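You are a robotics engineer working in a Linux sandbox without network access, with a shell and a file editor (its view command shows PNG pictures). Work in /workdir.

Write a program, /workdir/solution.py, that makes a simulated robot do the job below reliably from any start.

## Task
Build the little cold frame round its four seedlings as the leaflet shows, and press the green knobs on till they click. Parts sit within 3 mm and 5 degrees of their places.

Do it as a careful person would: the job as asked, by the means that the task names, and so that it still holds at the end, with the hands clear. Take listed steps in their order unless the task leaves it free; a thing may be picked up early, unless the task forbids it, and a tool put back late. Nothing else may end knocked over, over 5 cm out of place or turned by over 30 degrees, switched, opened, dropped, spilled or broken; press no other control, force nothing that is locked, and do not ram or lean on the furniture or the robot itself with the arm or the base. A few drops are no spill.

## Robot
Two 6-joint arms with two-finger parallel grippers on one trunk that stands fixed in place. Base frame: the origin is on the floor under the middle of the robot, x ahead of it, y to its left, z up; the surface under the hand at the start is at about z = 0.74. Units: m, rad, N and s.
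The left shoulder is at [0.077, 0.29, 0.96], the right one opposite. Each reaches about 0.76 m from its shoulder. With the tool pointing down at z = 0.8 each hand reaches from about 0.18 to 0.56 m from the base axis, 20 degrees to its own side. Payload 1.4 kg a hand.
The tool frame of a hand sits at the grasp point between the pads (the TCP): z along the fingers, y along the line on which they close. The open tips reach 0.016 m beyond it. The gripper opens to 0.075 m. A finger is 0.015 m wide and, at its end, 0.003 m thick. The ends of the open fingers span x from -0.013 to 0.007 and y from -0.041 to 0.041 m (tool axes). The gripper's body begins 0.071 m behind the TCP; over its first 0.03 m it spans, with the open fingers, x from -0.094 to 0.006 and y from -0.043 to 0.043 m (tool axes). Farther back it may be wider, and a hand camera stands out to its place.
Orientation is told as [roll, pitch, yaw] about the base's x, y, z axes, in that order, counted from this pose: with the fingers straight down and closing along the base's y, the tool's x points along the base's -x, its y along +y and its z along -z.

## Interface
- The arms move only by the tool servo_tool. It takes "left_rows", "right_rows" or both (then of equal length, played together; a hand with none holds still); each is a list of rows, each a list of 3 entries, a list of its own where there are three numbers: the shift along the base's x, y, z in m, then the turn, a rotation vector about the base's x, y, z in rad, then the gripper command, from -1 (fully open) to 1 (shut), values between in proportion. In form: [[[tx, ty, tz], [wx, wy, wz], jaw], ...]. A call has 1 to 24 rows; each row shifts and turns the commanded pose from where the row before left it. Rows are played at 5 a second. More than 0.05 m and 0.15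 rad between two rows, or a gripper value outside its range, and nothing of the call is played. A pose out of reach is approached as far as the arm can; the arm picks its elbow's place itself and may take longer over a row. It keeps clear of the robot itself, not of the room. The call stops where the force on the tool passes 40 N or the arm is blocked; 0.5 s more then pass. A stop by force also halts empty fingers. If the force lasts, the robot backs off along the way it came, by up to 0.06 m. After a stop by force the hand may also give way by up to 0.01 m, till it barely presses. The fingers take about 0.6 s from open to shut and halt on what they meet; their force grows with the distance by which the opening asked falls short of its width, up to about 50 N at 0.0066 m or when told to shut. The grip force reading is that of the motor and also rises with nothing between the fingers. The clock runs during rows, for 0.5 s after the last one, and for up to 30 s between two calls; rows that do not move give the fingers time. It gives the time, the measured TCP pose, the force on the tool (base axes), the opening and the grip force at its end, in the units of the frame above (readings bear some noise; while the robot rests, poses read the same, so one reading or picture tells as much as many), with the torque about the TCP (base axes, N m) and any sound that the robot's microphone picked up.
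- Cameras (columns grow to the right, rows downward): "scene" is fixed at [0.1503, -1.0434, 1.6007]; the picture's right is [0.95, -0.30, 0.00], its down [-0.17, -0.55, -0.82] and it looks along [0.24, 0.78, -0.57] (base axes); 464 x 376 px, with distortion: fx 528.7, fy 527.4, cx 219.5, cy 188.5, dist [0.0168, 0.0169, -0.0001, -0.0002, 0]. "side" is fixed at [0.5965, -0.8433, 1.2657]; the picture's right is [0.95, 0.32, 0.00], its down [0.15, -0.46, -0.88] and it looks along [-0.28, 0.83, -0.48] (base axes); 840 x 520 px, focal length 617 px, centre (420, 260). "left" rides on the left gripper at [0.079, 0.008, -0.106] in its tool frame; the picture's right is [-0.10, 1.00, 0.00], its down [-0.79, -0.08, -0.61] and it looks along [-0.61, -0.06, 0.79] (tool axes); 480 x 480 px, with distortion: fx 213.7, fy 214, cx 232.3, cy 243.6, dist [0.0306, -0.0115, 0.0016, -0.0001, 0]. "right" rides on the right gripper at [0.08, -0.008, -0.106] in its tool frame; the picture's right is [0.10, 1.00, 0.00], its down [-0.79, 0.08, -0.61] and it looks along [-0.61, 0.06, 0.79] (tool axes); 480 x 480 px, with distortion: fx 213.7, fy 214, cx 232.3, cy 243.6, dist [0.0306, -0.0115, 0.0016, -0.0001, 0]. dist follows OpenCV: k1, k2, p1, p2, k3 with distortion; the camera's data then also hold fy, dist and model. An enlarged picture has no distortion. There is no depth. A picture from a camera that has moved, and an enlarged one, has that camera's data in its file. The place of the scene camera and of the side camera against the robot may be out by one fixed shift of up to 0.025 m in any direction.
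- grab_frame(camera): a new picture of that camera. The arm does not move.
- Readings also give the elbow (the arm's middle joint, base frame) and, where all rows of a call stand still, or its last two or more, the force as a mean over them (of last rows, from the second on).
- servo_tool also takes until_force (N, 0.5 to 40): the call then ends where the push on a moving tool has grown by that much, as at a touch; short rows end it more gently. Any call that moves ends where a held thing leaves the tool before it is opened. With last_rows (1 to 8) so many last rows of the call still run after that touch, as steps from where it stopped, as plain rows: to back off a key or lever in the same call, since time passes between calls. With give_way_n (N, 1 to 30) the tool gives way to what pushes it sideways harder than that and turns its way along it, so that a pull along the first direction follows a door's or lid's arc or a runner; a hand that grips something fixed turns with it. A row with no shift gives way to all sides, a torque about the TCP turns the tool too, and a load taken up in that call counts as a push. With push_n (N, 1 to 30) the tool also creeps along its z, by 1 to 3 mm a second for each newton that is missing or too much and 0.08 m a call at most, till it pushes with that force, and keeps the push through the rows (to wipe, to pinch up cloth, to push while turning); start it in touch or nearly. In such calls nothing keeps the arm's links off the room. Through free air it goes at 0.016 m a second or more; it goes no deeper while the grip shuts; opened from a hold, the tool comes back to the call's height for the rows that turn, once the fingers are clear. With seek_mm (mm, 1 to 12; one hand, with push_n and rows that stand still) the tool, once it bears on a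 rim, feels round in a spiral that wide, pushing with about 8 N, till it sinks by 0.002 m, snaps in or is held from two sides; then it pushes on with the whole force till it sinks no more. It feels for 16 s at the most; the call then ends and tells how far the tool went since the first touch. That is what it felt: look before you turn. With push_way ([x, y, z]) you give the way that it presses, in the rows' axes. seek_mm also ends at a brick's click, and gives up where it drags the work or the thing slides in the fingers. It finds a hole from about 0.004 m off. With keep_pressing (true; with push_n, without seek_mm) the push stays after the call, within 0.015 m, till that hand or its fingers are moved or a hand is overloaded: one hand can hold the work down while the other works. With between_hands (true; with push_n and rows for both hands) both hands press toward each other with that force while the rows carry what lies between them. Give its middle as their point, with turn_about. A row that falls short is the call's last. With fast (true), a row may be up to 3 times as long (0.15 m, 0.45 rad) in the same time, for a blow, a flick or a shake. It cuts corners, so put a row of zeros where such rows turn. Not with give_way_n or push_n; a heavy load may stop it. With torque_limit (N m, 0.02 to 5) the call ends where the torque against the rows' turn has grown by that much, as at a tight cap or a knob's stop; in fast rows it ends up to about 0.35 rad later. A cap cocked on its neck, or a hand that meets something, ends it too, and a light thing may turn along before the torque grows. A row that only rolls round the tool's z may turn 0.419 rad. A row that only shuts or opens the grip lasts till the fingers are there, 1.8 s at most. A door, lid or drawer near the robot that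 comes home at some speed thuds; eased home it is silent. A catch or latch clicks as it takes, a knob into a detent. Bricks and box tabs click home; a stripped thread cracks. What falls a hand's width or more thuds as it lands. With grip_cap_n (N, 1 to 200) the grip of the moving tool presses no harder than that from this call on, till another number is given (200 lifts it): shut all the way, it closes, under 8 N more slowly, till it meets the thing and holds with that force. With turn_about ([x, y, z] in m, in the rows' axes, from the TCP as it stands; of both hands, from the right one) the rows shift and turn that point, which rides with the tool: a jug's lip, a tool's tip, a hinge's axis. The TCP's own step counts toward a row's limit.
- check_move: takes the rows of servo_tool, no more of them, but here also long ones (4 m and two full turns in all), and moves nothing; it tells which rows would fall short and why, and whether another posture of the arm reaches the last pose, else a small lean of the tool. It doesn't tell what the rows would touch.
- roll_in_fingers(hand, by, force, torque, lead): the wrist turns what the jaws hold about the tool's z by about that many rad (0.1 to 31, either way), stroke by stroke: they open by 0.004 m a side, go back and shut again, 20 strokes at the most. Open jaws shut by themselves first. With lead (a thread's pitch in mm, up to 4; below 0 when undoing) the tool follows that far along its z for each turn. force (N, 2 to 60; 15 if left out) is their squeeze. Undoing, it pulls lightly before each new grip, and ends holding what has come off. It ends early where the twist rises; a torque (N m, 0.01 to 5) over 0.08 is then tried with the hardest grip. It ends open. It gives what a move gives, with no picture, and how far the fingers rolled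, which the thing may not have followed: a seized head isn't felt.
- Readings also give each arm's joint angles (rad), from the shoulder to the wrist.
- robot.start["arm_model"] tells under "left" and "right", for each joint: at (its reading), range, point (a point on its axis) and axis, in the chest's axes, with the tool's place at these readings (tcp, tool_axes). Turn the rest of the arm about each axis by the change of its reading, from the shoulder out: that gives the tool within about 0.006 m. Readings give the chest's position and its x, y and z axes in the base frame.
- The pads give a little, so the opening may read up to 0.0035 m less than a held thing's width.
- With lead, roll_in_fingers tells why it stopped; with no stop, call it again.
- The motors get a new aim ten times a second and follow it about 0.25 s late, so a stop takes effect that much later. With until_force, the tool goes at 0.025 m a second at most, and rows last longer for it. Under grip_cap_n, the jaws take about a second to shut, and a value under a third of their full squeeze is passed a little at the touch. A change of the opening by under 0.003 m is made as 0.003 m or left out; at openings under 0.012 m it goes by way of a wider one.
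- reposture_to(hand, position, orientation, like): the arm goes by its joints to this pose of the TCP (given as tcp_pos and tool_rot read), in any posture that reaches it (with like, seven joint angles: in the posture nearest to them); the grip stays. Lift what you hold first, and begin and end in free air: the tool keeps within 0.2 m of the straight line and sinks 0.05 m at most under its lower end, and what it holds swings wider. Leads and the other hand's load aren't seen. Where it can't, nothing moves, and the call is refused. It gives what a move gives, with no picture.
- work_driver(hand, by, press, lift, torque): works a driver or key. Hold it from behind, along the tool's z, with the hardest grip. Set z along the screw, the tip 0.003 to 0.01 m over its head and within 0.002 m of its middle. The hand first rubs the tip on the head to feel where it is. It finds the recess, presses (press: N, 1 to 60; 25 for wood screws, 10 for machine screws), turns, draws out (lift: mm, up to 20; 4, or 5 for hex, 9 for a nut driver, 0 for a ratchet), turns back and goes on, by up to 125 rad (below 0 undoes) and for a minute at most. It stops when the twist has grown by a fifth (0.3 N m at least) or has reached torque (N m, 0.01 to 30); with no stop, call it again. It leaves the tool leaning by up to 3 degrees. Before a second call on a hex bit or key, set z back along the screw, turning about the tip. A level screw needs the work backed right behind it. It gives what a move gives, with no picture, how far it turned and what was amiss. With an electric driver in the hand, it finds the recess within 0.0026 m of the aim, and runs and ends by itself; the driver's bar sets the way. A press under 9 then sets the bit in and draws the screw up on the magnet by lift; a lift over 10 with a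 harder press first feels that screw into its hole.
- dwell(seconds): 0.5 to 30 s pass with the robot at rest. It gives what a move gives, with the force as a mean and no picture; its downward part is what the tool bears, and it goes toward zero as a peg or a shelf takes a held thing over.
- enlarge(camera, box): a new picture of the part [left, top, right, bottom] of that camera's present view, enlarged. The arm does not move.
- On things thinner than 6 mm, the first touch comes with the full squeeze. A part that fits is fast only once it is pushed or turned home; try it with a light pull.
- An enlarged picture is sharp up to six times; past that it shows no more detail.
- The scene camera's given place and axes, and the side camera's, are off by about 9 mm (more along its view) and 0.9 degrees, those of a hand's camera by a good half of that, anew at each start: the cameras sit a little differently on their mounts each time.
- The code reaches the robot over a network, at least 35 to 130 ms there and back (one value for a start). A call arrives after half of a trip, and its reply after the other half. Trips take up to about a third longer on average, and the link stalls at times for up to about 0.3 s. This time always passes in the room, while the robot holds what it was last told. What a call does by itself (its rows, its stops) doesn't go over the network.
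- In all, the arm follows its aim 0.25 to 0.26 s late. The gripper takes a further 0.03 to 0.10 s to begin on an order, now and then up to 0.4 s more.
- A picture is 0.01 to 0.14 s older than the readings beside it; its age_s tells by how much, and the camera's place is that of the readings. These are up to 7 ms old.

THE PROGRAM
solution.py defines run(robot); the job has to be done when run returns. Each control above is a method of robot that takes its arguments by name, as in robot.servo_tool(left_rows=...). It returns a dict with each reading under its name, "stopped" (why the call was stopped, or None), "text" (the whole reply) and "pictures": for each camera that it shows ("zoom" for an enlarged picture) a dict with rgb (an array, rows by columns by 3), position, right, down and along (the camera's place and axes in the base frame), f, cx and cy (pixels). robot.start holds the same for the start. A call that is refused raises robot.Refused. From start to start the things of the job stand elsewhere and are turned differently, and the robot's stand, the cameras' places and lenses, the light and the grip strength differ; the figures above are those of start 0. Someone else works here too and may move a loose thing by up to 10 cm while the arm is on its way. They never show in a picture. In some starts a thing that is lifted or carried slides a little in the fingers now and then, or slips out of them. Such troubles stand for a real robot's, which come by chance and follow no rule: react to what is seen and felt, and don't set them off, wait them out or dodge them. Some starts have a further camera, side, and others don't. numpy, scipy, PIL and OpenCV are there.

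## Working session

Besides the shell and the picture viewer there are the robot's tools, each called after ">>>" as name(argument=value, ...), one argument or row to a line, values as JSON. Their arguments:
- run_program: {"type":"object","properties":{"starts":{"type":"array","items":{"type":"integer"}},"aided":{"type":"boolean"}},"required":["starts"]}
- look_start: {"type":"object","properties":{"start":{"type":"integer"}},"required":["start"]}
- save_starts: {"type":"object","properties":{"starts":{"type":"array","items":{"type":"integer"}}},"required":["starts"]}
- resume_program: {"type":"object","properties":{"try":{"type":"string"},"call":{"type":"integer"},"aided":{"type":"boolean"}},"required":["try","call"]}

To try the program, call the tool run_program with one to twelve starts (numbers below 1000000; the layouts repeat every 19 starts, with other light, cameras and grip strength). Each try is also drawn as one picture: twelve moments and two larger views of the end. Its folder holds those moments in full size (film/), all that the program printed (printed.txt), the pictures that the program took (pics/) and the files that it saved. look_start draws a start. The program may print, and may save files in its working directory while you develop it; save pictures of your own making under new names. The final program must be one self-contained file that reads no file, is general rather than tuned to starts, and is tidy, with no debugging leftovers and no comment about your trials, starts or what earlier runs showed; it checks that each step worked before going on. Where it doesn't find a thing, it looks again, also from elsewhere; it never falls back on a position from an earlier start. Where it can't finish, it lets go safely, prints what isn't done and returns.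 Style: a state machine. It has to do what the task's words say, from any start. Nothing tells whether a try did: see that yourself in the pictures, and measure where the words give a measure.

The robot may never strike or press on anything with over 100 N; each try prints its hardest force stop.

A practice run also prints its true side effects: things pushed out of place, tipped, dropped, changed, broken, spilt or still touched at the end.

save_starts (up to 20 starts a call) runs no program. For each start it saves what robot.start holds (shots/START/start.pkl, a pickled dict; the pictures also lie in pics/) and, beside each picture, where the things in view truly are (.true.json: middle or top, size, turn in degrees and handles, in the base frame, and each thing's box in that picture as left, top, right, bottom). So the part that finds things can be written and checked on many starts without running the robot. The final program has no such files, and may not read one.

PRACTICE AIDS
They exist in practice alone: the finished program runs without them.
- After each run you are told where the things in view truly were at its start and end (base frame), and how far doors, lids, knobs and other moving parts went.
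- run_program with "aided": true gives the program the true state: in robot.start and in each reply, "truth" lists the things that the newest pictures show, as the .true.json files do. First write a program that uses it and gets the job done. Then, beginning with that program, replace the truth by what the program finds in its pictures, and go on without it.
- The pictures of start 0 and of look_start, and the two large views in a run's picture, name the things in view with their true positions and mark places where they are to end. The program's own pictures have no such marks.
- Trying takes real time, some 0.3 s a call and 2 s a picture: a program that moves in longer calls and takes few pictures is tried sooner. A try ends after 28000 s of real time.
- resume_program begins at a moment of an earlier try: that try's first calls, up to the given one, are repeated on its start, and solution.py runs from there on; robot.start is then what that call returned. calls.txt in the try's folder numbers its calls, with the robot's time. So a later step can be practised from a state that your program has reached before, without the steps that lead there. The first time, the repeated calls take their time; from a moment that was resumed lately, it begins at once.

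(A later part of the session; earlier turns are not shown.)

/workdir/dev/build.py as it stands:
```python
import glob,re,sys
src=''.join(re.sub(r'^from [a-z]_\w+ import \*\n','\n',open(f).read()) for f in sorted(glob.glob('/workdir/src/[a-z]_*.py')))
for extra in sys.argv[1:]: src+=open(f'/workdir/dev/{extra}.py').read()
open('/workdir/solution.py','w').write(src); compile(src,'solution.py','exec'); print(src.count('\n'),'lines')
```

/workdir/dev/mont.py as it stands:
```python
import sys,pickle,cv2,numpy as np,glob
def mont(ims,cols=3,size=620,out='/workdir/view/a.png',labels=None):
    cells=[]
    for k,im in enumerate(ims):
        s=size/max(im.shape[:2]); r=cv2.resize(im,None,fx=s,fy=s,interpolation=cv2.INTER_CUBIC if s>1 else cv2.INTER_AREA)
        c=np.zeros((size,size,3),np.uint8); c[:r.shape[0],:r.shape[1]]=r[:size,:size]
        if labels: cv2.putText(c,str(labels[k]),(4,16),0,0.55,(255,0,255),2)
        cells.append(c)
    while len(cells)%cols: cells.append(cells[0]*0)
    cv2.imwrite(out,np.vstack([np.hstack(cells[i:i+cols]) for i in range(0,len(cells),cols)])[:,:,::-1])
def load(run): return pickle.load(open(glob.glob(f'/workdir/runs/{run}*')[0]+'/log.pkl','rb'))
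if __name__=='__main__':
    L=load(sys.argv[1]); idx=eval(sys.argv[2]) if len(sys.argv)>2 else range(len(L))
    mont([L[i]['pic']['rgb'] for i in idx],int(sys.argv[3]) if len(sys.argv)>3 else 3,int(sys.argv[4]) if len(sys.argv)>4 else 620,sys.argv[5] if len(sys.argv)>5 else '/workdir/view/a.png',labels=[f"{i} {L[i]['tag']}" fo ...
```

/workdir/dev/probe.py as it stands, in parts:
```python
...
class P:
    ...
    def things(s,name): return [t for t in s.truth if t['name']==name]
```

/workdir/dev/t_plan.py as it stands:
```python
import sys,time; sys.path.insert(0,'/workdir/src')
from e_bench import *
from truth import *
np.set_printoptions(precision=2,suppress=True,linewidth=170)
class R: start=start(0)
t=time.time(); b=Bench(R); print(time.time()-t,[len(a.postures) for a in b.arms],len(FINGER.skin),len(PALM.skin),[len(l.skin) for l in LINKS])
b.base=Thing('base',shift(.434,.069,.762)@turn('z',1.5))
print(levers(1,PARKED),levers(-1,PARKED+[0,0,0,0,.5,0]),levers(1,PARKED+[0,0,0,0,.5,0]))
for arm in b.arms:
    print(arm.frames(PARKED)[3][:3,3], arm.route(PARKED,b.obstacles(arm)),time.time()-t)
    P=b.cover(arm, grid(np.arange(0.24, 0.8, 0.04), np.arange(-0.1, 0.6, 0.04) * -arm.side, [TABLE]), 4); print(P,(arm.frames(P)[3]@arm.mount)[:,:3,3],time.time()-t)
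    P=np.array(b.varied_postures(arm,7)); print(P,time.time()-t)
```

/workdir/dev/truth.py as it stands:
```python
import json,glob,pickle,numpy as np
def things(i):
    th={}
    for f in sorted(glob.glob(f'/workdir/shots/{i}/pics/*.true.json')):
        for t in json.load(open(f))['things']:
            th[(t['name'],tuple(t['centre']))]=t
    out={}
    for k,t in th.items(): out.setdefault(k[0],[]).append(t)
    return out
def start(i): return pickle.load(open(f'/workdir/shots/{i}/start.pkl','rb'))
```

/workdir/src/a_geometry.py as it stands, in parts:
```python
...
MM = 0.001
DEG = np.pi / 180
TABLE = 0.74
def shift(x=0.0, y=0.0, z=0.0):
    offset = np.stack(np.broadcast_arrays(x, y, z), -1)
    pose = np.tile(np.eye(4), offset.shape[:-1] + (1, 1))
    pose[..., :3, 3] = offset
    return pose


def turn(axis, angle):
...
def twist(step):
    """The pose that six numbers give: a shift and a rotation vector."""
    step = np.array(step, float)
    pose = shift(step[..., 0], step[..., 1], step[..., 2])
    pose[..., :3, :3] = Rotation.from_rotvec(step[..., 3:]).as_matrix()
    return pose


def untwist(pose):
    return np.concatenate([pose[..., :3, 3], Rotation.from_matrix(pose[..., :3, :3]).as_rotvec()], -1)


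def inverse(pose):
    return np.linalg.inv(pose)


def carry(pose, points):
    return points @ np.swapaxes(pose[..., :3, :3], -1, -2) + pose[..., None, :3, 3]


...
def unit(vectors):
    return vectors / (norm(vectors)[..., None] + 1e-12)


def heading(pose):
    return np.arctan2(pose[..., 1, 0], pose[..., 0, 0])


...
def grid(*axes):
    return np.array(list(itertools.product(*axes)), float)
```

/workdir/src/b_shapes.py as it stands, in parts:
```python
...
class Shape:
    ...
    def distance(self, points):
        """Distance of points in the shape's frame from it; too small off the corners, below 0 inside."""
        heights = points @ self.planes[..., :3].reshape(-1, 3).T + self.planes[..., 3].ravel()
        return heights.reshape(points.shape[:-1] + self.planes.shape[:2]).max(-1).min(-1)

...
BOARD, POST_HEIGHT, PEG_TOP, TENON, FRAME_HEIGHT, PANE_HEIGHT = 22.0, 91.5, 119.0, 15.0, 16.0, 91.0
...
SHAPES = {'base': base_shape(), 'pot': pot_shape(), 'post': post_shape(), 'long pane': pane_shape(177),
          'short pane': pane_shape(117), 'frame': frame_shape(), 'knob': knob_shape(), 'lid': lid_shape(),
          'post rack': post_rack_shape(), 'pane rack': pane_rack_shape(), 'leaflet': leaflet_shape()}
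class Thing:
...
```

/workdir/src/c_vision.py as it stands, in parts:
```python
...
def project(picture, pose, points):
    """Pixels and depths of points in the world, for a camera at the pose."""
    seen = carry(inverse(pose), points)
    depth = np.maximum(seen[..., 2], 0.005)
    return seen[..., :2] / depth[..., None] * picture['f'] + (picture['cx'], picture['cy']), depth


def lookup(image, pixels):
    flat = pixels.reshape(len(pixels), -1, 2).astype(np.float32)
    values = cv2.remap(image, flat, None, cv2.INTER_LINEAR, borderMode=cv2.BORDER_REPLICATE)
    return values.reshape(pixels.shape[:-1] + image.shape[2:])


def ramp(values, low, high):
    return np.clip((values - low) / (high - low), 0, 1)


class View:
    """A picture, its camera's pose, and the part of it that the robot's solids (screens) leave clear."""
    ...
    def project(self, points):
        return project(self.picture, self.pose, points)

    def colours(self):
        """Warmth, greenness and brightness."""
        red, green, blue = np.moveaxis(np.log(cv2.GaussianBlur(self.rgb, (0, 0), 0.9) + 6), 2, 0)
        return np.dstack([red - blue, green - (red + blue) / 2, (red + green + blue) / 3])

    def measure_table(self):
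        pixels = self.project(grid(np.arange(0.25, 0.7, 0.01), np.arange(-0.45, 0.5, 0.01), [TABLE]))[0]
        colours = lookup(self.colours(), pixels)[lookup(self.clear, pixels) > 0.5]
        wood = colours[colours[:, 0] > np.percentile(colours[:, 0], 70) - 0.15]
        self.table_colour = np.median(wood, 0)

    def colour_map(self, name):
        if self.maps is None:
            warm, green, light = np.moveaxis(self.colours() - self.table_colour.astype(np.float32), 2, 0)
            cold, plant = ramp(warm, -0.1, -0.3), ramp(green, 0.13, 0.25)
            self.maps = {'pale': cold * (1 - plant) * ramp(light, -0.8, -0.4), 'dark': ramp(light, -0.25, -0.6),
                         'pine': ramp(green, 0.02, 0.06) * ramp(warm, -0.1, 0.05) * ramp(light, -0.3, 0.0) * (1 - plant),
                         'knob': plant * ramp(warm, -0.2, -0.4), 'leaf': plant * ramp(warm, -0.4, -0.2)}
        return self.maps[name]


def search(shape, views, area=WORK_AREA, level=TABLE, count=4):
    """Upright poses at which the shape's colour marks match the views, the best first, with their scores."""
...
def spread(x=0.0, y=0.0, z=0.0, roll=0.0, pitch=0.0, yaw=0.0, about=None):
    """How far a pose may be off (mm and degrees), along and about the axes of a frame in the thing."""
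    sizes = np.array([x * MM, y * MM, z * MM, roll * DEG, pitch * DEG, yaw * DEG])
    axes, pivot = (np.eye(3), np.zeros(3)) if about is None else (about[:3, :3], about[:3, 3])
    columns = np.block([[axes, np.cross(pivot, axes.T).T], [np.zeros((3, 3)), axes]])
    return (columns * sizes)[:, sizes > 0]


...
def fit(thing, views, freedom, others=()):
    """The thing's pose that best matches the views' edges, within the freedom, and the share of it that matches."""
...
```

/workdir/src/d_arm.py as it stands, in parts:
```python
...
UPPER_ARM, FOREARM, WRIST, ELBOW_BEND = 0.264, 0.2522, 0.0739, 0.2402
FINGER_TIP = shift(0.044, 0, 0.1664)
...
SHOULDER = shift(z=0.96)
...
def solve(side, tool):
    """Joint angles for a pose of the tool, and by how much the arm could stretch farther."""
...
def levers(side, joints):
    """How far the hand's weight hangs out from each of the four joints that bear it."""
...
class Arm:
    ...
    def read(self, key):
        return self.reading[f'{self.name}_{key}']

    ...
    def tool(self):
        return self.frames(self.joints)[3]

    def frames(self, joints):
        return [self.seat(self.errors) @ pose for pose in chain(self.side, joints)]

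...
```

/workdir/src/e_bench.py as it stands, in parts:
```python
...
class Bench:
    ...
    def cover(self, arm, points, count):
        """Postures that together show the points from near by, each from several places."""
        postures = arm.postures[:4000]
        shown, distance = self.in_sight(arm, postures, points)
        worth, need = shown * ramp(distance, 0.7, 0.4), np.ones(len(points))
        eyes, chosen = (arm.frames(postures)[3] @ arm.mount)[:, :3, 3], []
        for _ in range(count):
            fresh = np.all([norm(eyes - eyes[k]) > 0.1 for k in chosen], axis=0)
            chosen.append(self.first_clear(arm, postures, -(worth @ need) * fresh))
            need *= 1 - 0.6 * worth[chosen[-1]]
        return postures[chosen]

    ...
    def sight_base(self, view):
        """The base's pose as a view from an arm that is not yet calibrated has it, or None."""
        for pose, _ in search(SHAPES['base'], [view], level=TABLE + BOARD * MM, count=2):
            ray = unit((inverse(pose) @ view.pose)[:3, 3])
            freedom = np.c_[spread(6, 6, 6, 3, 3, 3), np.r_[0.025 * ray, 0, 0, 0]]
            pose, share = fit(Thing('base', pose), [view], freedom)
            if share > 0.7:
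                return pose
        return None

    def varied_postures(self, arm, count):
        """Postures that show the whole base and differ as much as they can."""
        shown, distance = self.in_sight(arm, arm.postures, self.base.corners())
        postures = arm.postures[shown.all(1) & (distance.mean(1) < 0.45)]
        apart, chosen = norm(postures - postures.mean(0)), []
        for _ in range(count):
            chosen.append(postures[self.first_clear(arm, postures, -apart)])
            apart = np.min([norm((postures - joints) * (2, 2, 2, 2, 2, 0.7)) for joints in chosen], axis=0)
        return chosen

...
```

>>> run_program(
  starts=[0,1,3],
  aided=true,
)

```text
start 0: the program ran to its end; ended at 77 s after 62 calls; force stops 0; side effects: none; picture: runs/008_start0/film.png
truly, at the start (base frame, m): frame base middle [0.434, 0.069, 0.751], turned -81.0 degrees; potted seedling middle [0.565, -0.408, 0.776], turned 4.0 degrees; potted seedling middle [0.555, -0.266, 0.776], turned 143.0 degrees; potted seedling middle [0.723, -0.251, 0.776], turned -22.0 degrees; potted seedling middle [0.365, -0.383, 0.776], turned 34.0 degrees; corner post middle [0.425, -0.125, 0.814], turned -166.0 degrees; corner post middle [0.438, -0.179, 0.814], turned 104.0 degrees; corner post middle [0.452, -0.234, 0.814], turned -166.0 degrees; corner post middle [0.466, -0.288, 0.814], turned 104.0 degrees; short pane middle [0.516, 0.361, 0.791], turned -91.0 degrees; short pane middle [0.556, 0.36, 0.791], turned -91.0 degrees; long pane middle [0.596, 0.36, 0.791], turned -91.0 degrees; long pane middle [0.636, 0.359, 0.791], turned -91.0 degrees; top frame middle [0.354, 0.36, 0.748], turned -88.0 degrees; frame lid middle [0.301,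 -0.135, 0.755], turned -85.0 degrees; frame lid middle [0.317, -0.232, 0.755], turned -85.0 degrees
truly, at the end (base frame, m): frame base middle [0.434, 0.069, 0.751], turned -81.0 degrees; potted seedling middle [0.565, -0.408, 0.776], turned 4.0 degrees; potted seedling middle [0.555, -0.266, 0.776], turned 143.0 degrees; potted seedling middle [0.723, -0.251, 0.776], turned -22.0 degrees; potted seedling middle [0.365, -0.383, 0.776], turned 34.0 degrees; corner post middle [0.425, -0.125, 0.814], turned -166.0 degrees; corner post middle [0.438, -0.179, 0.814], turned 104.0 degrees; corner post middle [0.452, -0.234, 0.814], turned -166.0 degrees; corner post middle [0.466, -0.288, 0.814], turned 104.0 degrees; short pane middle [0.516, 0.361, 0.791], turned -91.0 degrees; short pane middle [0.556, 0.36, 0.791], turned -91.0 degrees; long pane middle [0.596, 0.36, 0.791], turned -91.0 degrees; long pane middle [0.636, 0.359, 0.791], turned -91.0 degrees; top frame middle [0.354, 0.36, 0.748], turned -88.0 degrees; frame lid middle [0.301, -0.135, 0.755], turned -85.0 degrees; frame lid middle [0.317, -0.232, 0.755], turned -85.0 degrees
rms [0.77 0.56 0.59 0.51 0.49 0.9 ]
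real 81.13313698768616 clock 77.3 cpu 7.769618921 1798904808.2646768

start 1: the program ran to its end; ended at 74 s after 61 calls; force stops 0; side effects: none; picture: runs/008_start1/film.png
truly, at the start (base frame, m): frame base middle [0.456, 0.121, 0.751], turned -91.0 degrees; potted seedling middle [0.489, -0.288, 0.776], turned -95.0 degrees; potted seedling middle [0.687, -0.217, 0.776], turned -49.0 degrees; potted seedling middle [0.296, -0.261, 0.776], turned -7.0 degrees; potted seedling middle [0.393, -0.256, 0.776], turned -18.0 degrees; corner post middle [0.512, -0.052, 0.814], turned -173.0 degrees; corner post middle [0.519, -0.107, 0.814], turned 97.0 degrees; corner post middle [0.526, -0.163, 0.814], turned -173.0 degrees; corner post middle [0.532, -0.218, 0.814], turned 97.0 degrees; short pane middle [0.473, 0.392, 0.791], turned -98.0 degrees; short pane middle [0.512, 0.386, 0.791], turned -98.0 degrees; long pane middle [0.552, 0.381, 0.791], turned -98.0 degrees; long pane middle [0.592, 0.375, 0.791], turned -98.0 degrees; top frame middle [0.329, 0.396, 0.748], turned -80.0 degrees; frame lid middle [0.34, -0.062, 0.755], turned -86.0 degrees; frame lid middle [0.28, -0.159, 0.755], turned 92.0 degrees
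truly, at the end (base frame, m): frame base middle [0.456, 0.121, 0.751], turned -91.0 degrees; potted seedling middle [0.489, -0.288, 0.776], turned -95.0 degrees; potted seedling middle [0.687, -0.217, 0.776], turned -49.0 degrees; potted seedling middle [0.296, -0.261, 0.776], turned -7.0 degrees; potted seedling middle [0.393, -0.256, 0.776], turned -18.0 degrees; corner post middle [0.512, -0.052, 0.814], turned -173.0 degrees; corner post middle [0.519, -0.107, 0.814], turned 97.0 degrees; corner post middle [0.526, -0.163, 0.814], turned -173.0 degrees; corner post middle [0.532, -0.218, 0.814], turned 97.0 degrees; short pane middle [0.473, 0.392, 0.791], turned -98.0 degrees; short pane middle [0.512, 0.386, 0.791], turned -98.0 degrees; long pane middle [0.552, 0.381, 0.791], turned -98.0 degrees; long pane middle [0.592, 0.375, 0.791], turned -98.0 degrees; top frame middle [0.329, 0.396, 0.748], turned -80.0 degrees; frame lid middle [0.34, -0.062, 0.755], turned -86.0 degrees; frame lid middle [0.28, -0.159, 0.755], turned 92.0 degrees
rms [1.06 0.88 0.73 0.77 0.76 1.  ]
real 78.31300401687622 clock 73.9 cpu 7.87549296 1798904808.1766784

start 3: the program ran to its end; ended at 65 s after 62 calls; force stops 0; side effects: none; picture: runs/008_start3/film.png
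truly, at the start (base frame, m): frame base middle [0.429, 0.229, 0.751], turned 87.0 degrees; potted seedling middle [0.393, -0.159, 0.776], turned 50.0 degrees; potted seedling middle [0.294, -0.194, 0.776], turned -172.0 degrees; potted seedling middle [0.263, 0.199, 0.776], turned 179.0 degrees; potted seedling middle [0.41, -0.248, 0.776], turned 82.0 degrees; corner post middle [0.521, 0.061, 0.814], turned -178.0 degrees; corner post middle [0.522, 0.005, 0.814], turned 92.0 degrees; corner post middle [0.524, -0.051, 0.814], turned -178.0 degrees; corner post middle [0.526, -0.107, 0.814], turned 92.0 degrees; short pane middle [0.449, 0.51, 0.791], turned -79.0 degrees; short pane middle [0.488, 0.518, 0.791], turned -79.0 degrees; long pane middle [0.527, 0.526, 0.791], turned -79.0 degrees; long pane middle [0.566, 0.533, 0.791], turned -79.0 degrees; top frame middle [0.317, 0.506, 0.748], turned -91.0 degrees; frame lid middle [0.272, 0.036, 0.755], turned -87.0 degrees; frame lid middle [0.338, -0.065, 0.755], turned -95.0 degrees
truly, at the end (base frame, m): frame base middle [0.429, 0.229, 0.751], turned 87.0 degrees; potted seedling middle [0.393, -0.159, 0.776], turned 50.0 degrees; potted seedling middle [0.294, -0.194, 0.776], turned -172.0 degrees; potted seedling middle [0.263, 0.199, 0.776], turned 179.0 degrees; potted seedling middle [0.41, -0.248, 0.776], turned 82.0 degrees; corner post middle [0.521, 0.061, 0.814], turned -178.0 degrees; corner post middle [0.522, 0.005, 0.814], turned 92.0 degrees; corner post middle [0.524, -0.051, 0.814], turned -178.0 degrees; corner post middle [0.526, -0.107, 0.814], turned 92.0 degrees; short pane middle [0.449, 0.51, 0.791], turned -79.0 degrees; short pane middle [0.488, 0.518, 0.791], turned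 -79.0 degrees; long pane middle [0.527, 0.526, 0.791], turned -79.0 degrees; long pane middle [0.566, 0.533, 0.791], turned -79.0 degrees; top frame middle [0.317, 0.506, 0.748], turned -91.0 degrees; frame lid middle [0.272, 0.036, 0.755], turned -87.0 degrees; frame lid middle [0.338, -0.065, 0.755], turned -95.0 degrees
no base
no base
rms [0.69 0.45 0.45 0.51 0.25 1.03]
real 70.52424097061157 clock 65.1 cpu 7.288218347 1798904808.2081494
```

```bash
cd /workdir/dev; cat > util.py <<'E'
import sys,time,glob,pickle; sys.path.insert(0,'/workdir/src')
import importlib,os
_last=sorted(glob.glob('/workdir/src/[a-z]_*.py'))[-1]
globals().update({k:v for k,v in vars(importlib.import_module(os.path.basename(_last)[:-3])).items() if not k.startswith('__')})
from mont import mont
import truth
exec(open('/workdir/dev/suffix.py').read())
def log(run):
    f=open(glob.glob(f'/workdir/runs/{run}')[0]+'/log.pkl','rb'); L=[]
    while True:
        try: L.append(pickle.load(f))
        except EOFError: return L
def data(run): return pickle.load(open(glob.glob(f'/workdir/runs/{run}')[0]+'/data.pkl','rb'))
E
cat > m1.py <<'E'
from util import *
L=log('008_start3'); mont([r['pictures']['zoom']['rgb'] for n,k,r in L if n=='enlarge'],7,270)
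for s in (0,1,3):
    D=data(f'008_start{s}'); print(s,D['base'][:3,3]*1000,np.degrees(heading(D['base'])),[round(c[4],2) for c in D['cal']])
    for h in D['errors']: print(D['errors'][h]*1000)
D=data('008_start0')
for h,c,b,a,st in D['moves'][:16]: print(h,(a-c)*1000,np.sign(a-b),levers(1,a))
E
python m1.py
```

```text
0 [433.2   59.09 762.  ] 98.0510805222188 [0.98, 0.99, 0.99, 0.98, 0.99, 0.99, 0.98, 0.99, 0.96, 0.99, 0.98, 0.93, 0.97, 0.96]
[ 24.78  -7.58 -10.91 -12.01   5.87  23.81  14.6   18.17  29.53  21.24  -0.34   0.56   1.89  -7.46  -5.37  -5.56  -2.95   3.46  -0.53]
[-24.98  -6.62   6.65  49.34   3.19  18.06   4.21 -12.68  13.76  20.44  -1.07   2.16  -1.29  -0.33 -10.06  -5.56  -4.56  -1.63  -1.52]
1 [463.23 126.18 762.  ] 89.88403116004525 [0.98, 1.0, 1.0, 0.98, 0.98, 0.98, 0.98, 0.98, 0.97, 0.99, 0.98, 0.97, 0.98, 0.87]
[ -9.62  -7.47   7.02 -29.29  15.77  46.77  44.3    8.89  57.12  13.03  -1.25   0.73  -8.7    4.14   5.25   1.64  -1.49   3.7  -12.98]
[ 10.3    3.45  -3.19 -43.81   4.31  37.59   6.19  -1.21   2.81  32.27   1.19   2.91   1.04  -2.66   4.27   5.17  -3.88  -4.92  -8.89]
3 [431.84 222.74 762.  ] 86.3300675839537 [0.97, 0.98, 0.96, 0.92, 0.94, 0.95, 0.98, 0.97, 0.97, 0.98, 0.97, 0.98]
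[ -4.79   1.48  -1.53 -15.62 -38.12  30.31  13.9   11.48  14.2   -3.3    2.42  -0.79  11.66   4.66   1.49  -1.63  -1.04   3.88  -8.34]
[ -5.85   1.49  -7.91   7.91  13.21 -39.1   20.67  14.17   9.66  17.08  -3.83  -0.18  17.99   0.73   4.43   2.34  -7.35 -10.61 -15.62]
left [-1.  -3.   5.  -4.   5.2  1. ] [-1. -1.  1.  1.  0. -1.] [ 0.27  0.27  0.02 -0.  ]
right [ 4.  -5.   3.  -2.   0.2  8. ] [-1. -1. -1.  1.  1. -1.] [ 0.27  0.27  0.02 -0.  ]
left [-4.  -3.   5.  -2.   2.2 -3. ] [-1.  0.  0.  1. -1. -1.] [ 0.27  0.27  0.02 -0.  ]
left [ 1.44 -0.62 -8.91 11.59  5.03  5.7 ] [-1.  1.  1. -1. -1. -1.] [0.31 0.26 0.01 0.04]
left [-5.36  4.87  1.59  5.81 -3.84 -8.55] [ 1. -1.  1. -1.  1.  1.] [0.34 0.29 0.05 0.04]
left [-0.81  2.27  0.44 -8.03 -8.08 -7.1 ] [ 1. -1.  1.  1.  1.  1.] [ 0.3   0.29  0.05 -0.02]
left [ 0.08 -3.51  4.97 -2.49 -4.34 -4.6 ] [ 1.  1. -1.  1.  1.  1.] [ 0.34  0.28  0.03 -0.03]
left [ 0.08 -3.51  4.97 -2.49 -1.34 -0.6 ] [0. 0. 0. 0. 1. 1.] [ 0.34  0.28  0.03 -0.03]
left [-1.21  0.39 -4.91 -1.97 -7.41  2.36] [ 1. -1.  1.  1.  1. -1.] [ 0.28  0.23 -0.02 -0.04]
left [ 2.85 -8.32 14.84 -5.76  5.23  4.88] [-1.  1. -1.  1. -1. -1.] [ 0.44  0.27  0.04 -0.02]
left [ 0.76  1.06 -4.55  6.12  6.29  5.95] [-1. -1.  1. -1. -1. -1.] [0.38 0.3  0.05 0.02]
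left [ 0.98  5.6  -9.42 11.47 -6.24  1.52] [ 1. -1.  1. -1.  1.  1.] [ 0.28  0.32  0.08 -0.02]
left [ 12.98 -11.75   2.08  -8.32  14.08  22.29] [-1. -1.  1.  1. -1. -1.] [0.15 0.34 0.09 0.02]
left [ 3.75 -9.23 -0.57  3.07 11.5   7.55] [-1.  1. -1.  1. -1. -1.] [ 0.29  0.21 -0.03  0.05]
left [ 3.52  5.32 -6.3   5.73 -5.28 10.34] [ 1. -1.  1. -1.  1. -1.] [ 0.26  0.26  0.01 -0.01]
left [ 3.52  2.32 -8.3   5.73 -1.28  4.34] [ 0. -1. -1.  0.  1. -1.] [ 0.26  0.26  0.01 -0.01]
```

View /workdir/view/a.png

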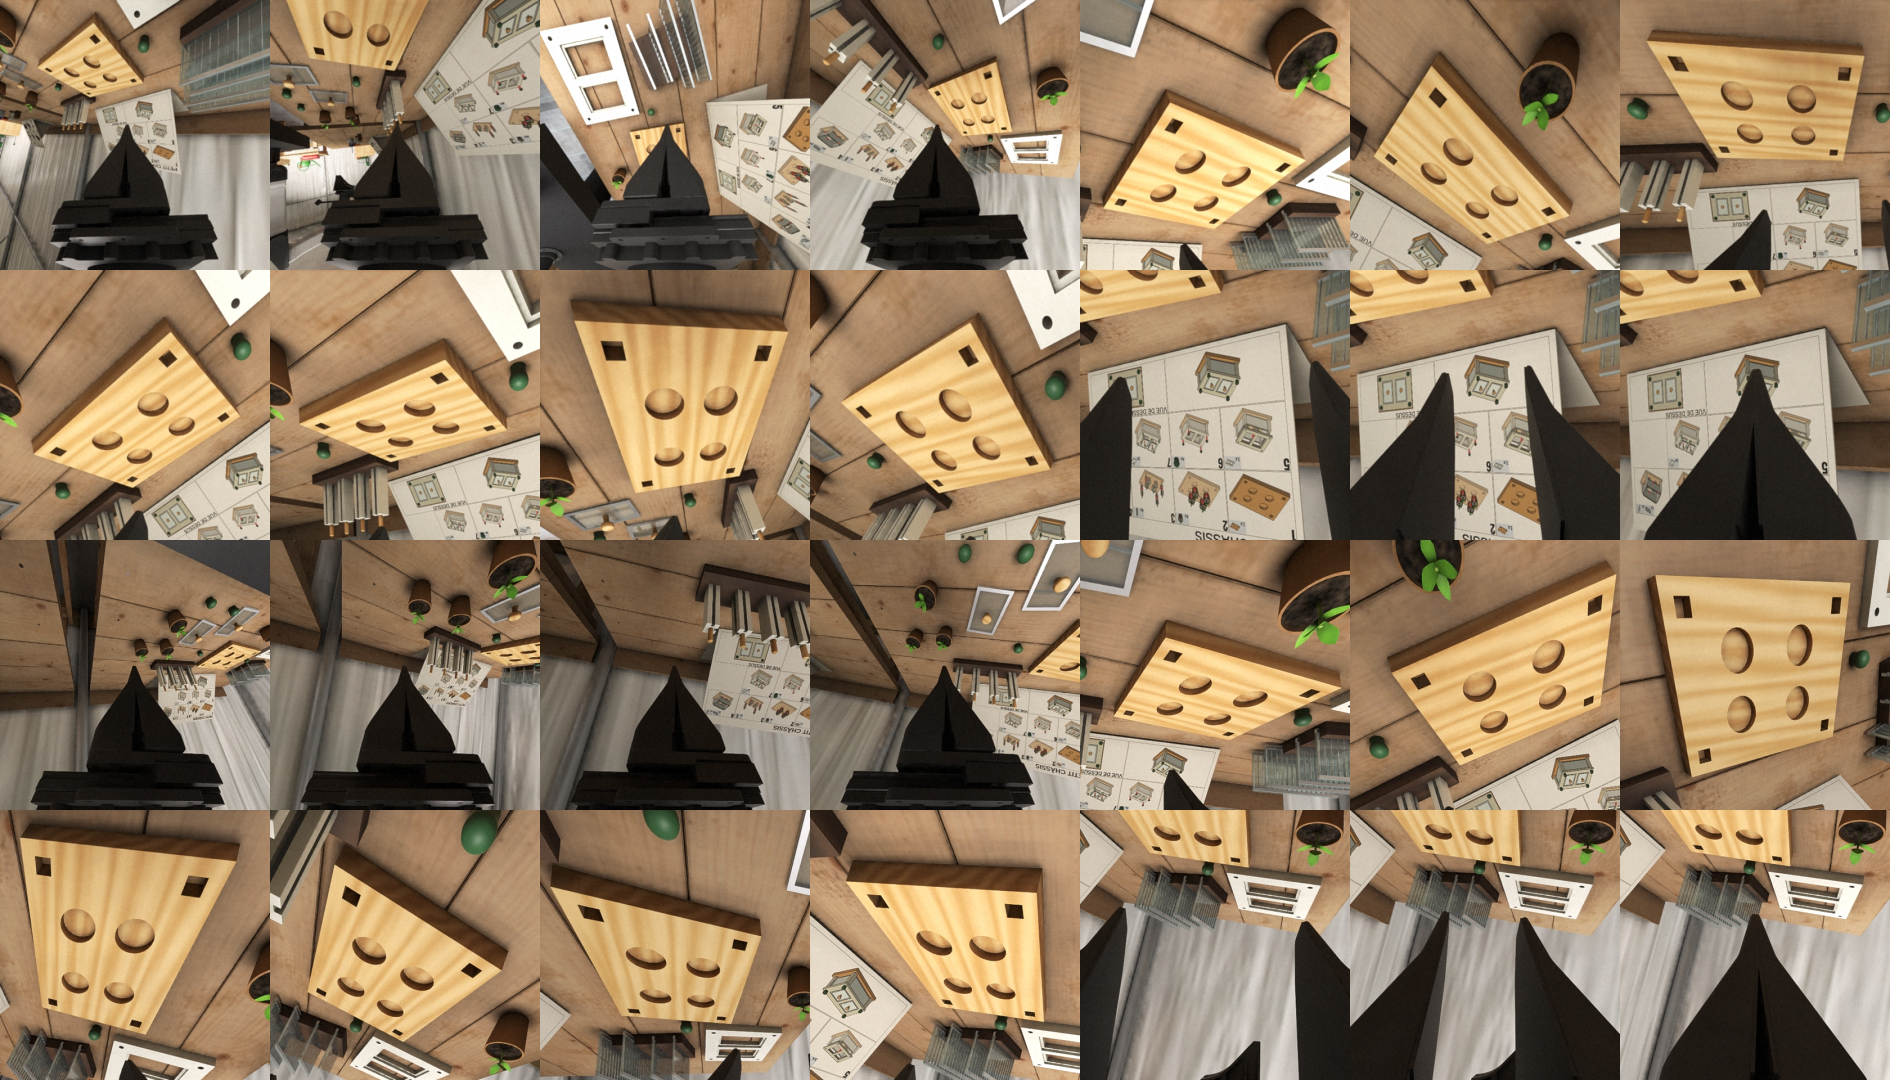

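```bash
cd /workdir/dev; cat > m2.py <<'E'
from util import *
L=log('008_start3'); R=type('R',(),dict(start=L[0][2])); b=Bench(R); ims=[]; D=data('008_start3')
A={a.name:a for a in b.arms}
for h in A: A[h].errors=D['errors'][h]
for n,k,r in L[1:]:
    if n=='servo_tool':
        for a in b.arms: a.reading=r
    if n=='enlarge':
        a=A[k['camera']]; v=View(r['pictures']['zoom'],a.tool@a.mount,[],a.table_colour)
        if k['box'][2]-k['box'][0]==480: v.measure_table(); a.table_colour=v.table_colour; print('table',v.table_colour)
        c=lookup(v.colours(),v.project(carry(D['base'],grid(np.linspace(-.08,.08,9),(-.065,0,.065),[0])))[0]); print(k['camera'],np.median(c,0)-v.table_colour,np.median(lookup(v.rgb,v.project(carry(D['base'],grid(np.linspace(-.08,.08,9),(-.065,0,.065),[0])))[0]),0))
E
python m2.py | head -34
```

```text
table [0.53 0.04 4.76]
left [0.01 0.07 0.49] [237.75 203.05 138.3 ]
table [0.53 0.04 4.69]
left [0.07 0.07 0.38] [204.13 165.88 103.53]
table [0.49 0.03 4.94]
left [-0.36 -0.02 -0.91] [54.09 50.28 47.12]
table [0.51 0.04 4.93]
left [0.02 0.07 0.38] [251.03 212.52 146.81]
left [-0.07  0.1   0.46] [254.98 232.34 161.63]
left [0.   0.07 0.33] [234.28 200.44 139.21]
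left [0.08 0.08 0.19] [215.58 175.45 115.07]
left [-0.    0.07  0.4 ] [253.67 217.15 149.53]
left [-0.    0.07  0.4 ] [252.53 217.22 150.78]
left [0.01 0.07 0.36] [245.62 207.84 142.09]
left [-0.    0.06  0.39] [249.21 212.05 150.22]
left [0.19 0.08 0.2 ] [222.12 176.34 104.22]
left [0.09 0.06 0.25] [246.   211.   147.84]
left [0.18 0.07 0.17] [214.85 172.44 103.39]
table [0.53 0.03 4.78]
right [0.03 0.07 0.47] [240.57 200.85 135.95]
table [0.54 0.03 4.74]
right [0.05 0.07 0.47] [232.66 190.88 126.4 ]
table [0.55 0.03 4.51]
right [-0.02  0.    0.26] [151.84 116.91  85.  ]
table [0.54 0.03 4.68]
right [0.03 0.07 0.54] [237.38 197.86 133.75]
right [0.01 0.07 0.63] [249.91 210.75 142.52]
right [0.01 0.07 0.59] [243.41 204.5  139.66]
right [-0.01  0.06  0.51] [222.16 187.   130.21]
right [-0.02  0.06  0.57] [231.78 197.7  137.46]
right [-0.02  0.06  0.58] [235.59 199.25 138.44]
right [-0.02  0.07  0.51] [223.25 187.46 128.59]
right [-0.03  0.08  0.65] [253.25 218.96 150.8 ]
right [-0.02  0.07  0.57] [234.28 198.28 136.84]
```

```bash
cd /workdir/src; python - <<'E'
s=open('c_vision.py').read()
s=s.replace("ramp(green, 0.02, 0.06) * ramp(warm, -0.1, 0.05) * ramp(light, -0.3, 0.0)","ramp(green, 0.02, 0.055) * ramp(warm, -0.3, -0.12) * ramp(light, -0.4, -0.1)")
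open('c_vision.py','w').write(s)
s=open('e_bench.py').read()
s=s.replace('''        worth, need = shown * ramp(distance, 0.7, 0.4), np.ones(len(points))
        eyes, chosen = (arm.frames(postures)[3] @ arm.mount)[:, :3, 3], []
''','''        eyes, chosen = (arm.frames(postures)[3] @ arm.mount)[:, :3, 3], []
        steepness = (eyes[:, 2:] - points[:, 2]) / distance
        worth, need = shown * ramp(distance, 0.8, 0.5) * ramp(steepness, 0.45, 0.8), np.ones(len(points))
''').replace("postures = arm.postures[:4000]","postures = arm.postures[arm.frames(arm.postures)[3][:, 2, 3] > 0.98]")
s=s.replace('''        for pose, _ in search(SHAPES['base'], [view], level=TABLE + BOARD * MM, count=2):
            ray = unit((inverse(pose) @ view.pose)[:3, 3])
            freedom = np.c_[spread(6, 6, 6, 3, 3, 3), np.r_[0.025 * ray, 0, 0, 0]]
            pose, share = fit(Thing('base', pose), [view], freedom)
            if share > 0.7:
''','''        found = search(SHAPES['base'], [view], level=TABLE + BOARD * MM, count=1)[0][0]
        for yaw in (0, 90, 12, -12, 45, -45):
            pose = found @ turn('z', yaw * DEG)
            ray = unit((inverse(pose) @ view.pose)[:3, 3])
            freedom = np.c_[spread(8, 8, 8, 3, 3, 4), np.r_[0.03 * ray, 0, 0, 0]]
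            pose, share = fit(Thing('base', pose), [view], freedom)
            if share > 0.75:
''')
s=s.replace("postures = arm.postures[shown.all(1) & (distance.mean(1) < 0.45)]","""steep = (arm.frames(arm.postures)[3] @ arm.mount)[:, 2, 3] - TABLE > 0.55 * distance.mean(1)
        postures = arm.postures[shown.all(1) & steep & (distance.mean(1) < 0.5)]""")
open('e_bench.py','w').write(s)
E
cd ../dev; sed -i 's/^        c=lookup.*/        print(k["camera"],b.sight_base(v) is not None,end="; ")/; s/; print(.table.,v.table_colour)//' m2.py; python m2.py; python t_plan.py | grep -A3 '\]\] \[\['; python build.py suffix x_survey
```

```text
left True; left True; left False; left True; left True; left True; left True; left True; left True; left True; left True; left True; left True; left True; right True; right True; right False; right True; right True; right True; right True; right True; right True; right True; right True; right False; right True; right True;  [ 0.59  0.08  1.47  1.17  1.73 -0.53]] [[0.24 0.36 1.15]
 [0.42 0.13 1.13]
 [0.46 0.45 1.19]
 [0.3  0.23 1.13]] 0.31779980659484863
--
 [ 0.28  0.14  1.41  1.34  1.85 -0.51]] [[ 0.26 -0.15  1.13]
 [ 0.44 -0.46  1.12]
 [ 0.42 -0.3   1.14]
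 [ 0.3  -0.31  1.15]] 0.5538015365600586
995 lines
```

>>> run_program(
  starts=[4,9,13,15],
  aided=true,
)

```text
start 4: the program ran to its end; ended at 80 s after 62 calls; force stops 0; side effects: none; picture: runs/009_start4/film.png
truly, at the start (base frame, m): frame base middle [0.495, -0.064, 0.751], turned 170.0 degrees; potted seedling middle [0.29, -0.175, 0.776], turned 77.0 degrees; potted seedling middle [0.412, -0.44, 0.776], turned 84.0 degrees; potted seedling middle [0.589, -0.512, 0.776], turned 102.0 degrees; potted seedling middle [0.471, -0.286, 0.776], turned -92.0 degrees; corner post middle [0.54, -0.211, 0.814], turned 180.0 degrees; corner post middle [0.54, -0.267, 0.814], turned 90.0 degrees; corner post middle [0.54, -0.323, 0.814], turned 180.0 degrees; corner post middle [0.54, -0.379, 0.814], turned 90.0 degrees; short pane middle [0.492, 0.261, 0.791], turned -87.0 degrees; short pane middle [0.532, 0.263, 0.791], turned -87.0 degrees; long pane middle [0.572, 0.265, 0.791], turned -87.0 degrees; long pane middle [0.612, 0.267, 0.791], turned -87.0 degrees; top frame middle [0.374, 0.246, 0.748], turned -89.0 degrees; frame lid middle [0.363, -0.278, 0.755], turned -64.0 degrees; frame lid middle [0.315, -0.446, 0.755], turned -8.0 degrees
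truly, at the end (base frame, m): frame base middle [0.495, -0.064, 0.751], turned 170.0 degrees; potted seedling middle [0.29, -0.175, 0.776], turned 77.0 degrees; potted seedling middle [0.412, -0.44, 0.776], turned 84.0 degrees; potted seedling middle [0.589, -0.512, 0.776], turned 102.0 degrees; potted seedling middle [0.471, -0.286, 0.776], turned -92.0 degrees; corner post middle [0.54, -0.211, 0.814], turned 180.0 degrees; corner post middle [0.54, -0.267, 0.814], turned 90.0 degrees; corner post middle [0.54, -0.323, 0.814], turned 180.0 degrees; corner post middle [0.54, -0.379, 0.814], turned 90.0 degrees; short pane middle [0.492, 0.261, 0.791], turned -87.0 degrees; short pane middle [0.532, 0.263, 0.791], turned -87.0 degrees; long pane middle [0.572, 0.265, 0.791], turned -87.0 degrees; long pane middle [0.612, 0.267, 0.791], turned -87.0 degrees; top frame middle [0.374, 0.246, 0.748], turned -89.0 degrees; frame lid middle [0.363, -0.278, 0.755], turned -64.0 degrees; frame lid middle [0.315, -0.446, 0.755], turned -8.0 degrees
rms [0.56 0.72 0.48 0.45 0.42 0.92]
real 78.2890841960907 clock 80.1 cpu 8.381091353 1798905005.5507882

start 9: the program ran to its end; ended at 82 s after 62 calls; force stops 0; side effects: none; picture: runs/009_start9/film.png
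truly, at the start (base frame, m): frame base middle [0.459, 0.136, 0.751], turned -89.0 degrees; potted seedling middle [0.618, 0.076, 0.776], turned 178.0 degrees; potted seedling middle [0.741, -0.093, 0.776], turned -166.0 degrees; potted seedling middle [0.471, -0.355, 0.776], turned -17.0 degrees; potted seedling middle [0.441, -0.262, 0.776], turned -74.0 degrees; corner post middle [0.546, -0.071, 0.814], turned 177.0 degrees; corner post middle [0.543, -0.127, 0.814], turned 87.0 degrees; corner post middle [0.54, -0.183, 0.814], turned 177.0 degrees; corner post middle [0.537, -0.239, 0.814], turned 87.0 degrees; short pane middle [0.478, 0.379, 0.791], turned -89.0 degrees; short pane middle [0.518, 0.379, 0.791], turned -89.0 degrees; long pane middle [0.558, 0.38, 0.791], turned -89.0 degrees; long pane middle [0.598, 0.38, 0.791], turned -89.0 degrees; top frame middle [0.343, 0.401, 0.748], turned -99.0 degrees; frame lid middle [0.345, -0.07, 0.755], turned -99.0 degrees; frame lid middle [0.322, -0.183, 0.755], turned -82.0 degrees
truly, at the end (base frame, m): frame base middle [0.459, 0.136, 0.751], turned -89.0 degrees; potted seedling middle [0.618, 0.076, 0.776], turned 178.0 degrees; potted seedling middle [0.741, -0.093, 0.776], turned -166.0 degrees; potted seedling middle [0.471, -0.355, 0.776], turned -17.0 degrees; potted seedling middle [0.441, -0.262, 0.776], turned -74.0 degrees; corner post middle [0.546, -0.071, 0.814], turned 177.0 degrees; corner post middle [0.543, -0.127, 0.814], turned 87.0 degrees; corner post middle [0.54, -0.183, 0.814], turned 177.0 degrees; corner post middle [0.537, -0.239, 0.814], turned 87.0 degrees; short pane middle [0.478, 0.379, 0.791], turned -89.0 degrees; short pane middle [0.518, 0.379, 0.791],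 turned -89.0 degrees; long pane middle [0.558, 0.38, 0.791], turned -89.0 degrees; long pane middle [0.598, 0.38, 0.791], turned -89.0 degrees; top frame middle [0.343, 0.401, 0.748], turned -99.0 degrees; frame lid middle [0.345, -0.07, 0.755], turned -99.0 degrees; frame lid middle [0.322, -0.183, 0.755], turned -82.0 degrees
rms [0.98 0.6  1.06 0.73 0.67 0.81]
real 80.37043523788452 clock 81.7 cpu 8.903070214 1798905007.5115588

start 13: the program ran to its end; ended at 84 s after 62 calls; force stops 0; side effects: none; picture: runs/009_start13/film.png
truly, at the start (base frame, m): frame base middle [0.49, 0.07, 0.751], turned -90.0 degrees; potted seedling middle [0.643, 0.119, 0.776], turned -116.0 degrees; potted seedling middle [0.513, -0.332, 0.776], turned 133.0 degrees; potted seedling middle [0.5, -0.095, 0.776], turned 61.0 degrees; potted seedling middle [0.412, -0.395, 0.776], turned 104.0 degrees; corner post middle [0.599, -0.12, 0.814], turned -175.0 degrees; corner post middle [0.604, -0.176, 0.814], turned 95.0 degrees; corner post middle [0.609, -0.232, 0.814], turned -175.0 degrees; corner post middle [0.614, -0.288, 0.814], turned 95.0 degrees; short pane middle [0.544, 0.353, 0.791], turned -82.0 degrees; short pane middle [0.584, 0.359, 0.791], turned -82.0 degrees; long pane middle [0.623, 0.364, 0.791], turned -82.0 degrees; long pane middle [0.663, 0.37, 0.791], turned -82.0 degrees; top frame middle [0.409, 0.366, 0.748], turned -91.0 degrees; frame lid middle [0.359, -0.125, 0.755], turned -82.0 degrees; frame lid middle [0.383, -0.25, 0.755], turned -142.0 degrees
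truly, at the end (base frame, m): frame base middle [0.49, 0.07, 0.751], turned -90.0 degrees; potted seedling middle [0.643, 0.119, 0.776], turned -116.0 degrees; potted seedling middle [0.513, -0.332, 0.776], turned 133.0 degrees; potted seedling middle [0.5, -0.095, 0.776], turned 61.0 degrees; potted seedling middle [0.412, -0.395, 0.776], turned 104.0 degrees; corner post middle [0.599, -0.12, 0.814], turned -175.0 degrees; corner post middle [0.604, -0.176, 0.814], turned 95.0 degrees; corner post middle [0.609, -0.232, 0.814], turned -175.0 degrees; corner post middle [0.614, -0.288, 0.814], turned 95.0 degrees; short pane middle [0.544, 0.353, 0.791], turned -82.0 degrees; short pane middle [0.584, 0.359, 0.791], turned -82.0 degrees; long pane middle [0.623, 0.364, 0.791], turned -82.0 degrees; long pane middle [0.663, 0.37, 0.791], turned -82.0 degrees; top frame middle [0.409, 0.366, 0.748], turned -91.0 degrees; frame lid middle [0.359, -0.125, 0.755], turned -82.0 degrees; frame lid middle [0.383, -0.25, 0.755], turned -142.0 degrees
rms [0.93 0.78 0.6  0.66 0.44 1.06]
real 81.5818498134613 clock 83.5 cpu 9.666239631 1798905007.672299

start 15: the program ran to its end; ended at 79 s after 63 calls; force stops 0; side effects: none; picture: runs/009_start15/film.png
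truly, at the start (base frame, m): frame base middle [0.434, 0.161, 0.751], turned -83.0 degrees; potted seedling middle [0.752, -0.027, 0.776], turned -171.0 degrees; potted seedling middle [0.453, -0.103, 0.776], turned -23.0 degrees; potted seedling middle [0.427, -0.193, 0.776], turned -155.0 degrees; potted seedling middle [0.391, -0.326, 0.776], turned 97.0 degrees; corner post middle [0.543, -0.02, 0.814], turned 175.0 degrees; corner post middle [0.538, -0.076, 0.814], turned 85.0 degrees; corner post middle [0.534, -0.132, 0.814], turned 175.0 degrees; corner post middle [0.529, -0.187, 0.814], turned 85.0 degrees; short pane middle [0.496, 0.446, 0.791], turned -81.0 degrees; short pane middle [0.536, 0.452, 0.791], turned -81.0 degrees; long pane middle [0.575, 0.459, 0.791], turned -81.0 degrees; long pane middle [0.615, 0.465, 0.791], turned -81.0 degrees; top frame middle [0.355, 0.484, 0.748], turned -93.0 degrees; frame lid middle [0.317, -0.03, 0.755], turned -91.0 degrees; frame lid middle [0.302, -0.171, 0.755], turned -82.0 degrees
truly, at the end (base frame, m): frame base middle [0.434, 0.161, 0.751], turned -83.0 degrees; potted seedling middle [0.752, -0.027, 0.776], turned -171.0 degrees; potted seedling middle [0.453, -0.103, 0.776], turned -23.0 degrees; potted seedling middle [0.427, -0.193, 0.776], turned -155.0 degrees; potted seedling middle [0.391, -0.326, 0.776], turned 97.0 degrees; corner post middle [0.543, -0.02, 0.814], turned 175.0 degrees; corner post middle [0.538, -0.076, 0.814], turned 85.0 degrees; corner post middle [0.534, -0.132, 0.814], turned 175.0 degrees; corner post middle [0.529, -0.187, 0.814], turned 85.0 degrees; short pane middle [0.496, 0.446, 0.791], turned -81.0 degrees; short pane middle [0.536, 0.452, 0.791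], turned -81.0 degrees; long pane middle [0.575, 0.459, 0.791], turned -81.0 degrees; long pane middle [0.615, 0.465, 0.791], turned -81.0 degrees; top frame middle [0.355, 0.484, 0.748], turned -93.0 degrees; frame lid middle [0.317, -0.03, 0.755], turned -91.0 degrees; frame lid middle [0.302, -0.171, 0.755], turned -82.0 degrees
rms [1.02 1.24 1.01 1.24 0.39 1.29]
real 78.73981094360352 clock 79.2 cpu 8.780818714 1798905007.4565344
```

```bash
cd /workdir/dev; cat > m3.py <<'E'
from util import *
import d_arm
runs=sorted(glob.glob('/workdir/runs/00[89]_*')); S=[]
for r in runs:
    D=pickle.load(open(r+'/data.pkl','rb')); s=int(r.split('start')[1]); b=truth.things(s)['frame base'][0]
    for h in('left','right'):
        dirs={}; d=np.zeros(6)
        for n,c,b0,a,st in D['moves']:
            if n==h: d=np.where(abs(a-b0)>.004,np.sign(a-b0),d); dirs[tuple(a)]=d
        C=[c for c in D['cal'] if c[0]==h]; yaw=b['yaw']*DEG+np.pi*np.round((heading(D['base'])-b['yaw']*DEG)/np.pi)
        S.append(dict(side=1 if h=='right' else -1,q=np.array([c[1] for c in C]),M=np.array([c[3] for c in C]),d=np.array([dirs[tuple(c[1])] for c in C]),mount=D['mount'][h],B=shift(*b['centre'][:2],.762)@turn('z',yaw)))
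def model(s,P):
    q=s['q']+P['off']; lv=levers(s['side'],s['q']); q[:,1:5]+=lv*P['give']
    q+=s['d']*P['lash']; q[:,3:5]+=np.tanh(lv[:,2:]/.008)*P['glash']
    q+=(s['q']-[0,0,1.5,1.1,1.57,0])*P['gain']
    side=s['side']; q=q.T; L=P['len']; A=P['ax']
    T=shift(0.06,-0.3*side)@SHOULDER@twist(np.r_[P['xy'],P['seat'],0])@turn('z',side*q[0])@shift(0.02)@turn('x',A[0])@turn('y',q[1])@shift(z=UPPER_ARM+L[0])@turn('y',q[2]-ELBOW_BEND)@shift(z=FOREARM+L[1])@turn('z',A[1])@turn('y',q[3]+ELBOW_BEND)@shift(z=WRIST+L[2])@turn('x',side*(q[4]-np.pi/2))@turn('y',A[2])@turn('z',side*q[5])@FINGER_TIP
    return untwist(inverse(s['B']@turn('z',P['yaw'][0]))@T@s['mount']@twist(P['cam'])@s['M'])/([MM]*3+[.15*DEG]*3)
base=dict(off=[.03]*6,give=[.02]*4,cam=[.005,.005,.008,.008,.008,.008],seat=[.004,.008,.008],yaw=[.005],lash=[0]*6,glash=[0]*2,gain=[0]*6,len=[0]*3,xy=[0,0],ax=[0]*3)
def test(name,**kw):
    sg={k:np.array(v,float) for k,v in dict(base,**kw).items()}; sv=np.concatenate(list(sg.values())); idx=np.nonzero(sv)[0]; cut=np.cumsum([len(v) for v in sg.values()])[:-1]; ev=[];loo=[];X=[]
    for s in S:
        def f(x):
            v=np.zeros(len(sv)); v[idx]=x*sv[idx]; return np.r_[model(s,dict(zip(sg,np.split(v,cut)))).ravel()/.5,x]
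        r=least_squares(f,np.zeros(len(idx))); H=r.jac.T@r.jac; ev.append(r.cost+.5*np.linalg.slogdet(H)[1]); v=np.zeros(len(sv)); v[idx]=r.x*sv[idx]; X.append(v)
        for k in range(len(s['q'])):
            J=r.jac[6*k:6*k+6]; loo.append(np.linalg.solve(np.eye(6)-J@np.linalg.solve(H,J.T),r.fun[6*k:6*k+6])*.5)
    print(name,round(np.mean(ev),1),np.sqrt((np.array(loo)**2).mean(0))); X=np.array(X)*1000
    return dict(zip(sg,zip(np.split(X.mean(0),cut),np.split(X.std(0),cut))))
test('base')
test('lash',lash=[.002]*6); test('glash',glash=[.003]*2); test('gain',gain=[.005]*6); test('len',len=[.002]*3); test('xy',xy=[.004]*2); test('ax',ax=[.005]*3)
R=test('all',lash=[.002]*6,glash=[.003]*2,gain=[.005]*6,len=[.002]*3,xy=[.004]*2,ax=[.005]*3)
for k,v in R.items(): print(k,*v)
E
python m3.py
```

```text
base 127.7 [1.66 1.94 1.98 1.84 1.41 1.29]
lash 112.8 [1.94 2.6  2.14 2.09 1.58 1.31]
glash 117.5 [1.68 1.89 1.96 1.82 1.37 1.16]
gain 113.5 [1.76 2.18 2.07 1.95 1.53 1.39]
len 104.8 [1.73 1.89 1.7  1.53 1.15 1.28]
xy 96.7 [1.52 1.59 1.54 1.55 1.1  1.28]
ax 121.8 [1.77 2.09 2.07 1.89 1.43 1.64]
all 82.7 [1.58 1.8  1.7  1.68 1.21 1.48]
off [ 0.51  1.38  3.   10.08  6.   11.96] [ 6.47  5.2   4.82 28.8  14.17 28.81]
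give [11.49  3.49  4.28  0.94] [10.76 11.67  7.03  2.63]
cam [-0.69  0.58  3.43  0.02  0.23 -0.11] [2.57 1.16 7.04 4.51 5.47 4.55]
seat [ -0.38  -1.05 -10.1 ] [1.59 4.8  4.05]
yaw [0.78] [3.06]
lash [-0.13 -0.09 -0.04  0.13 -1.03 -0.8 ] [1.24 0.75 0.87 1.06 0.88 0.85]
glash [1.2  1.06] [1.52 2.13]
gain [ 1.    2.62  0.31 -3.04 -1.66 -0.04] [2.76 2.77 1.56 3.47 1.89 1.36]
len [-0.33  0.51 -0.39] [1.07 1.23 1.13]
xy [1.54 0.74] [5.71 1.76]
ax [ 0.58  0.05 -0.65] [2.21 2.28 2.4 ]
```

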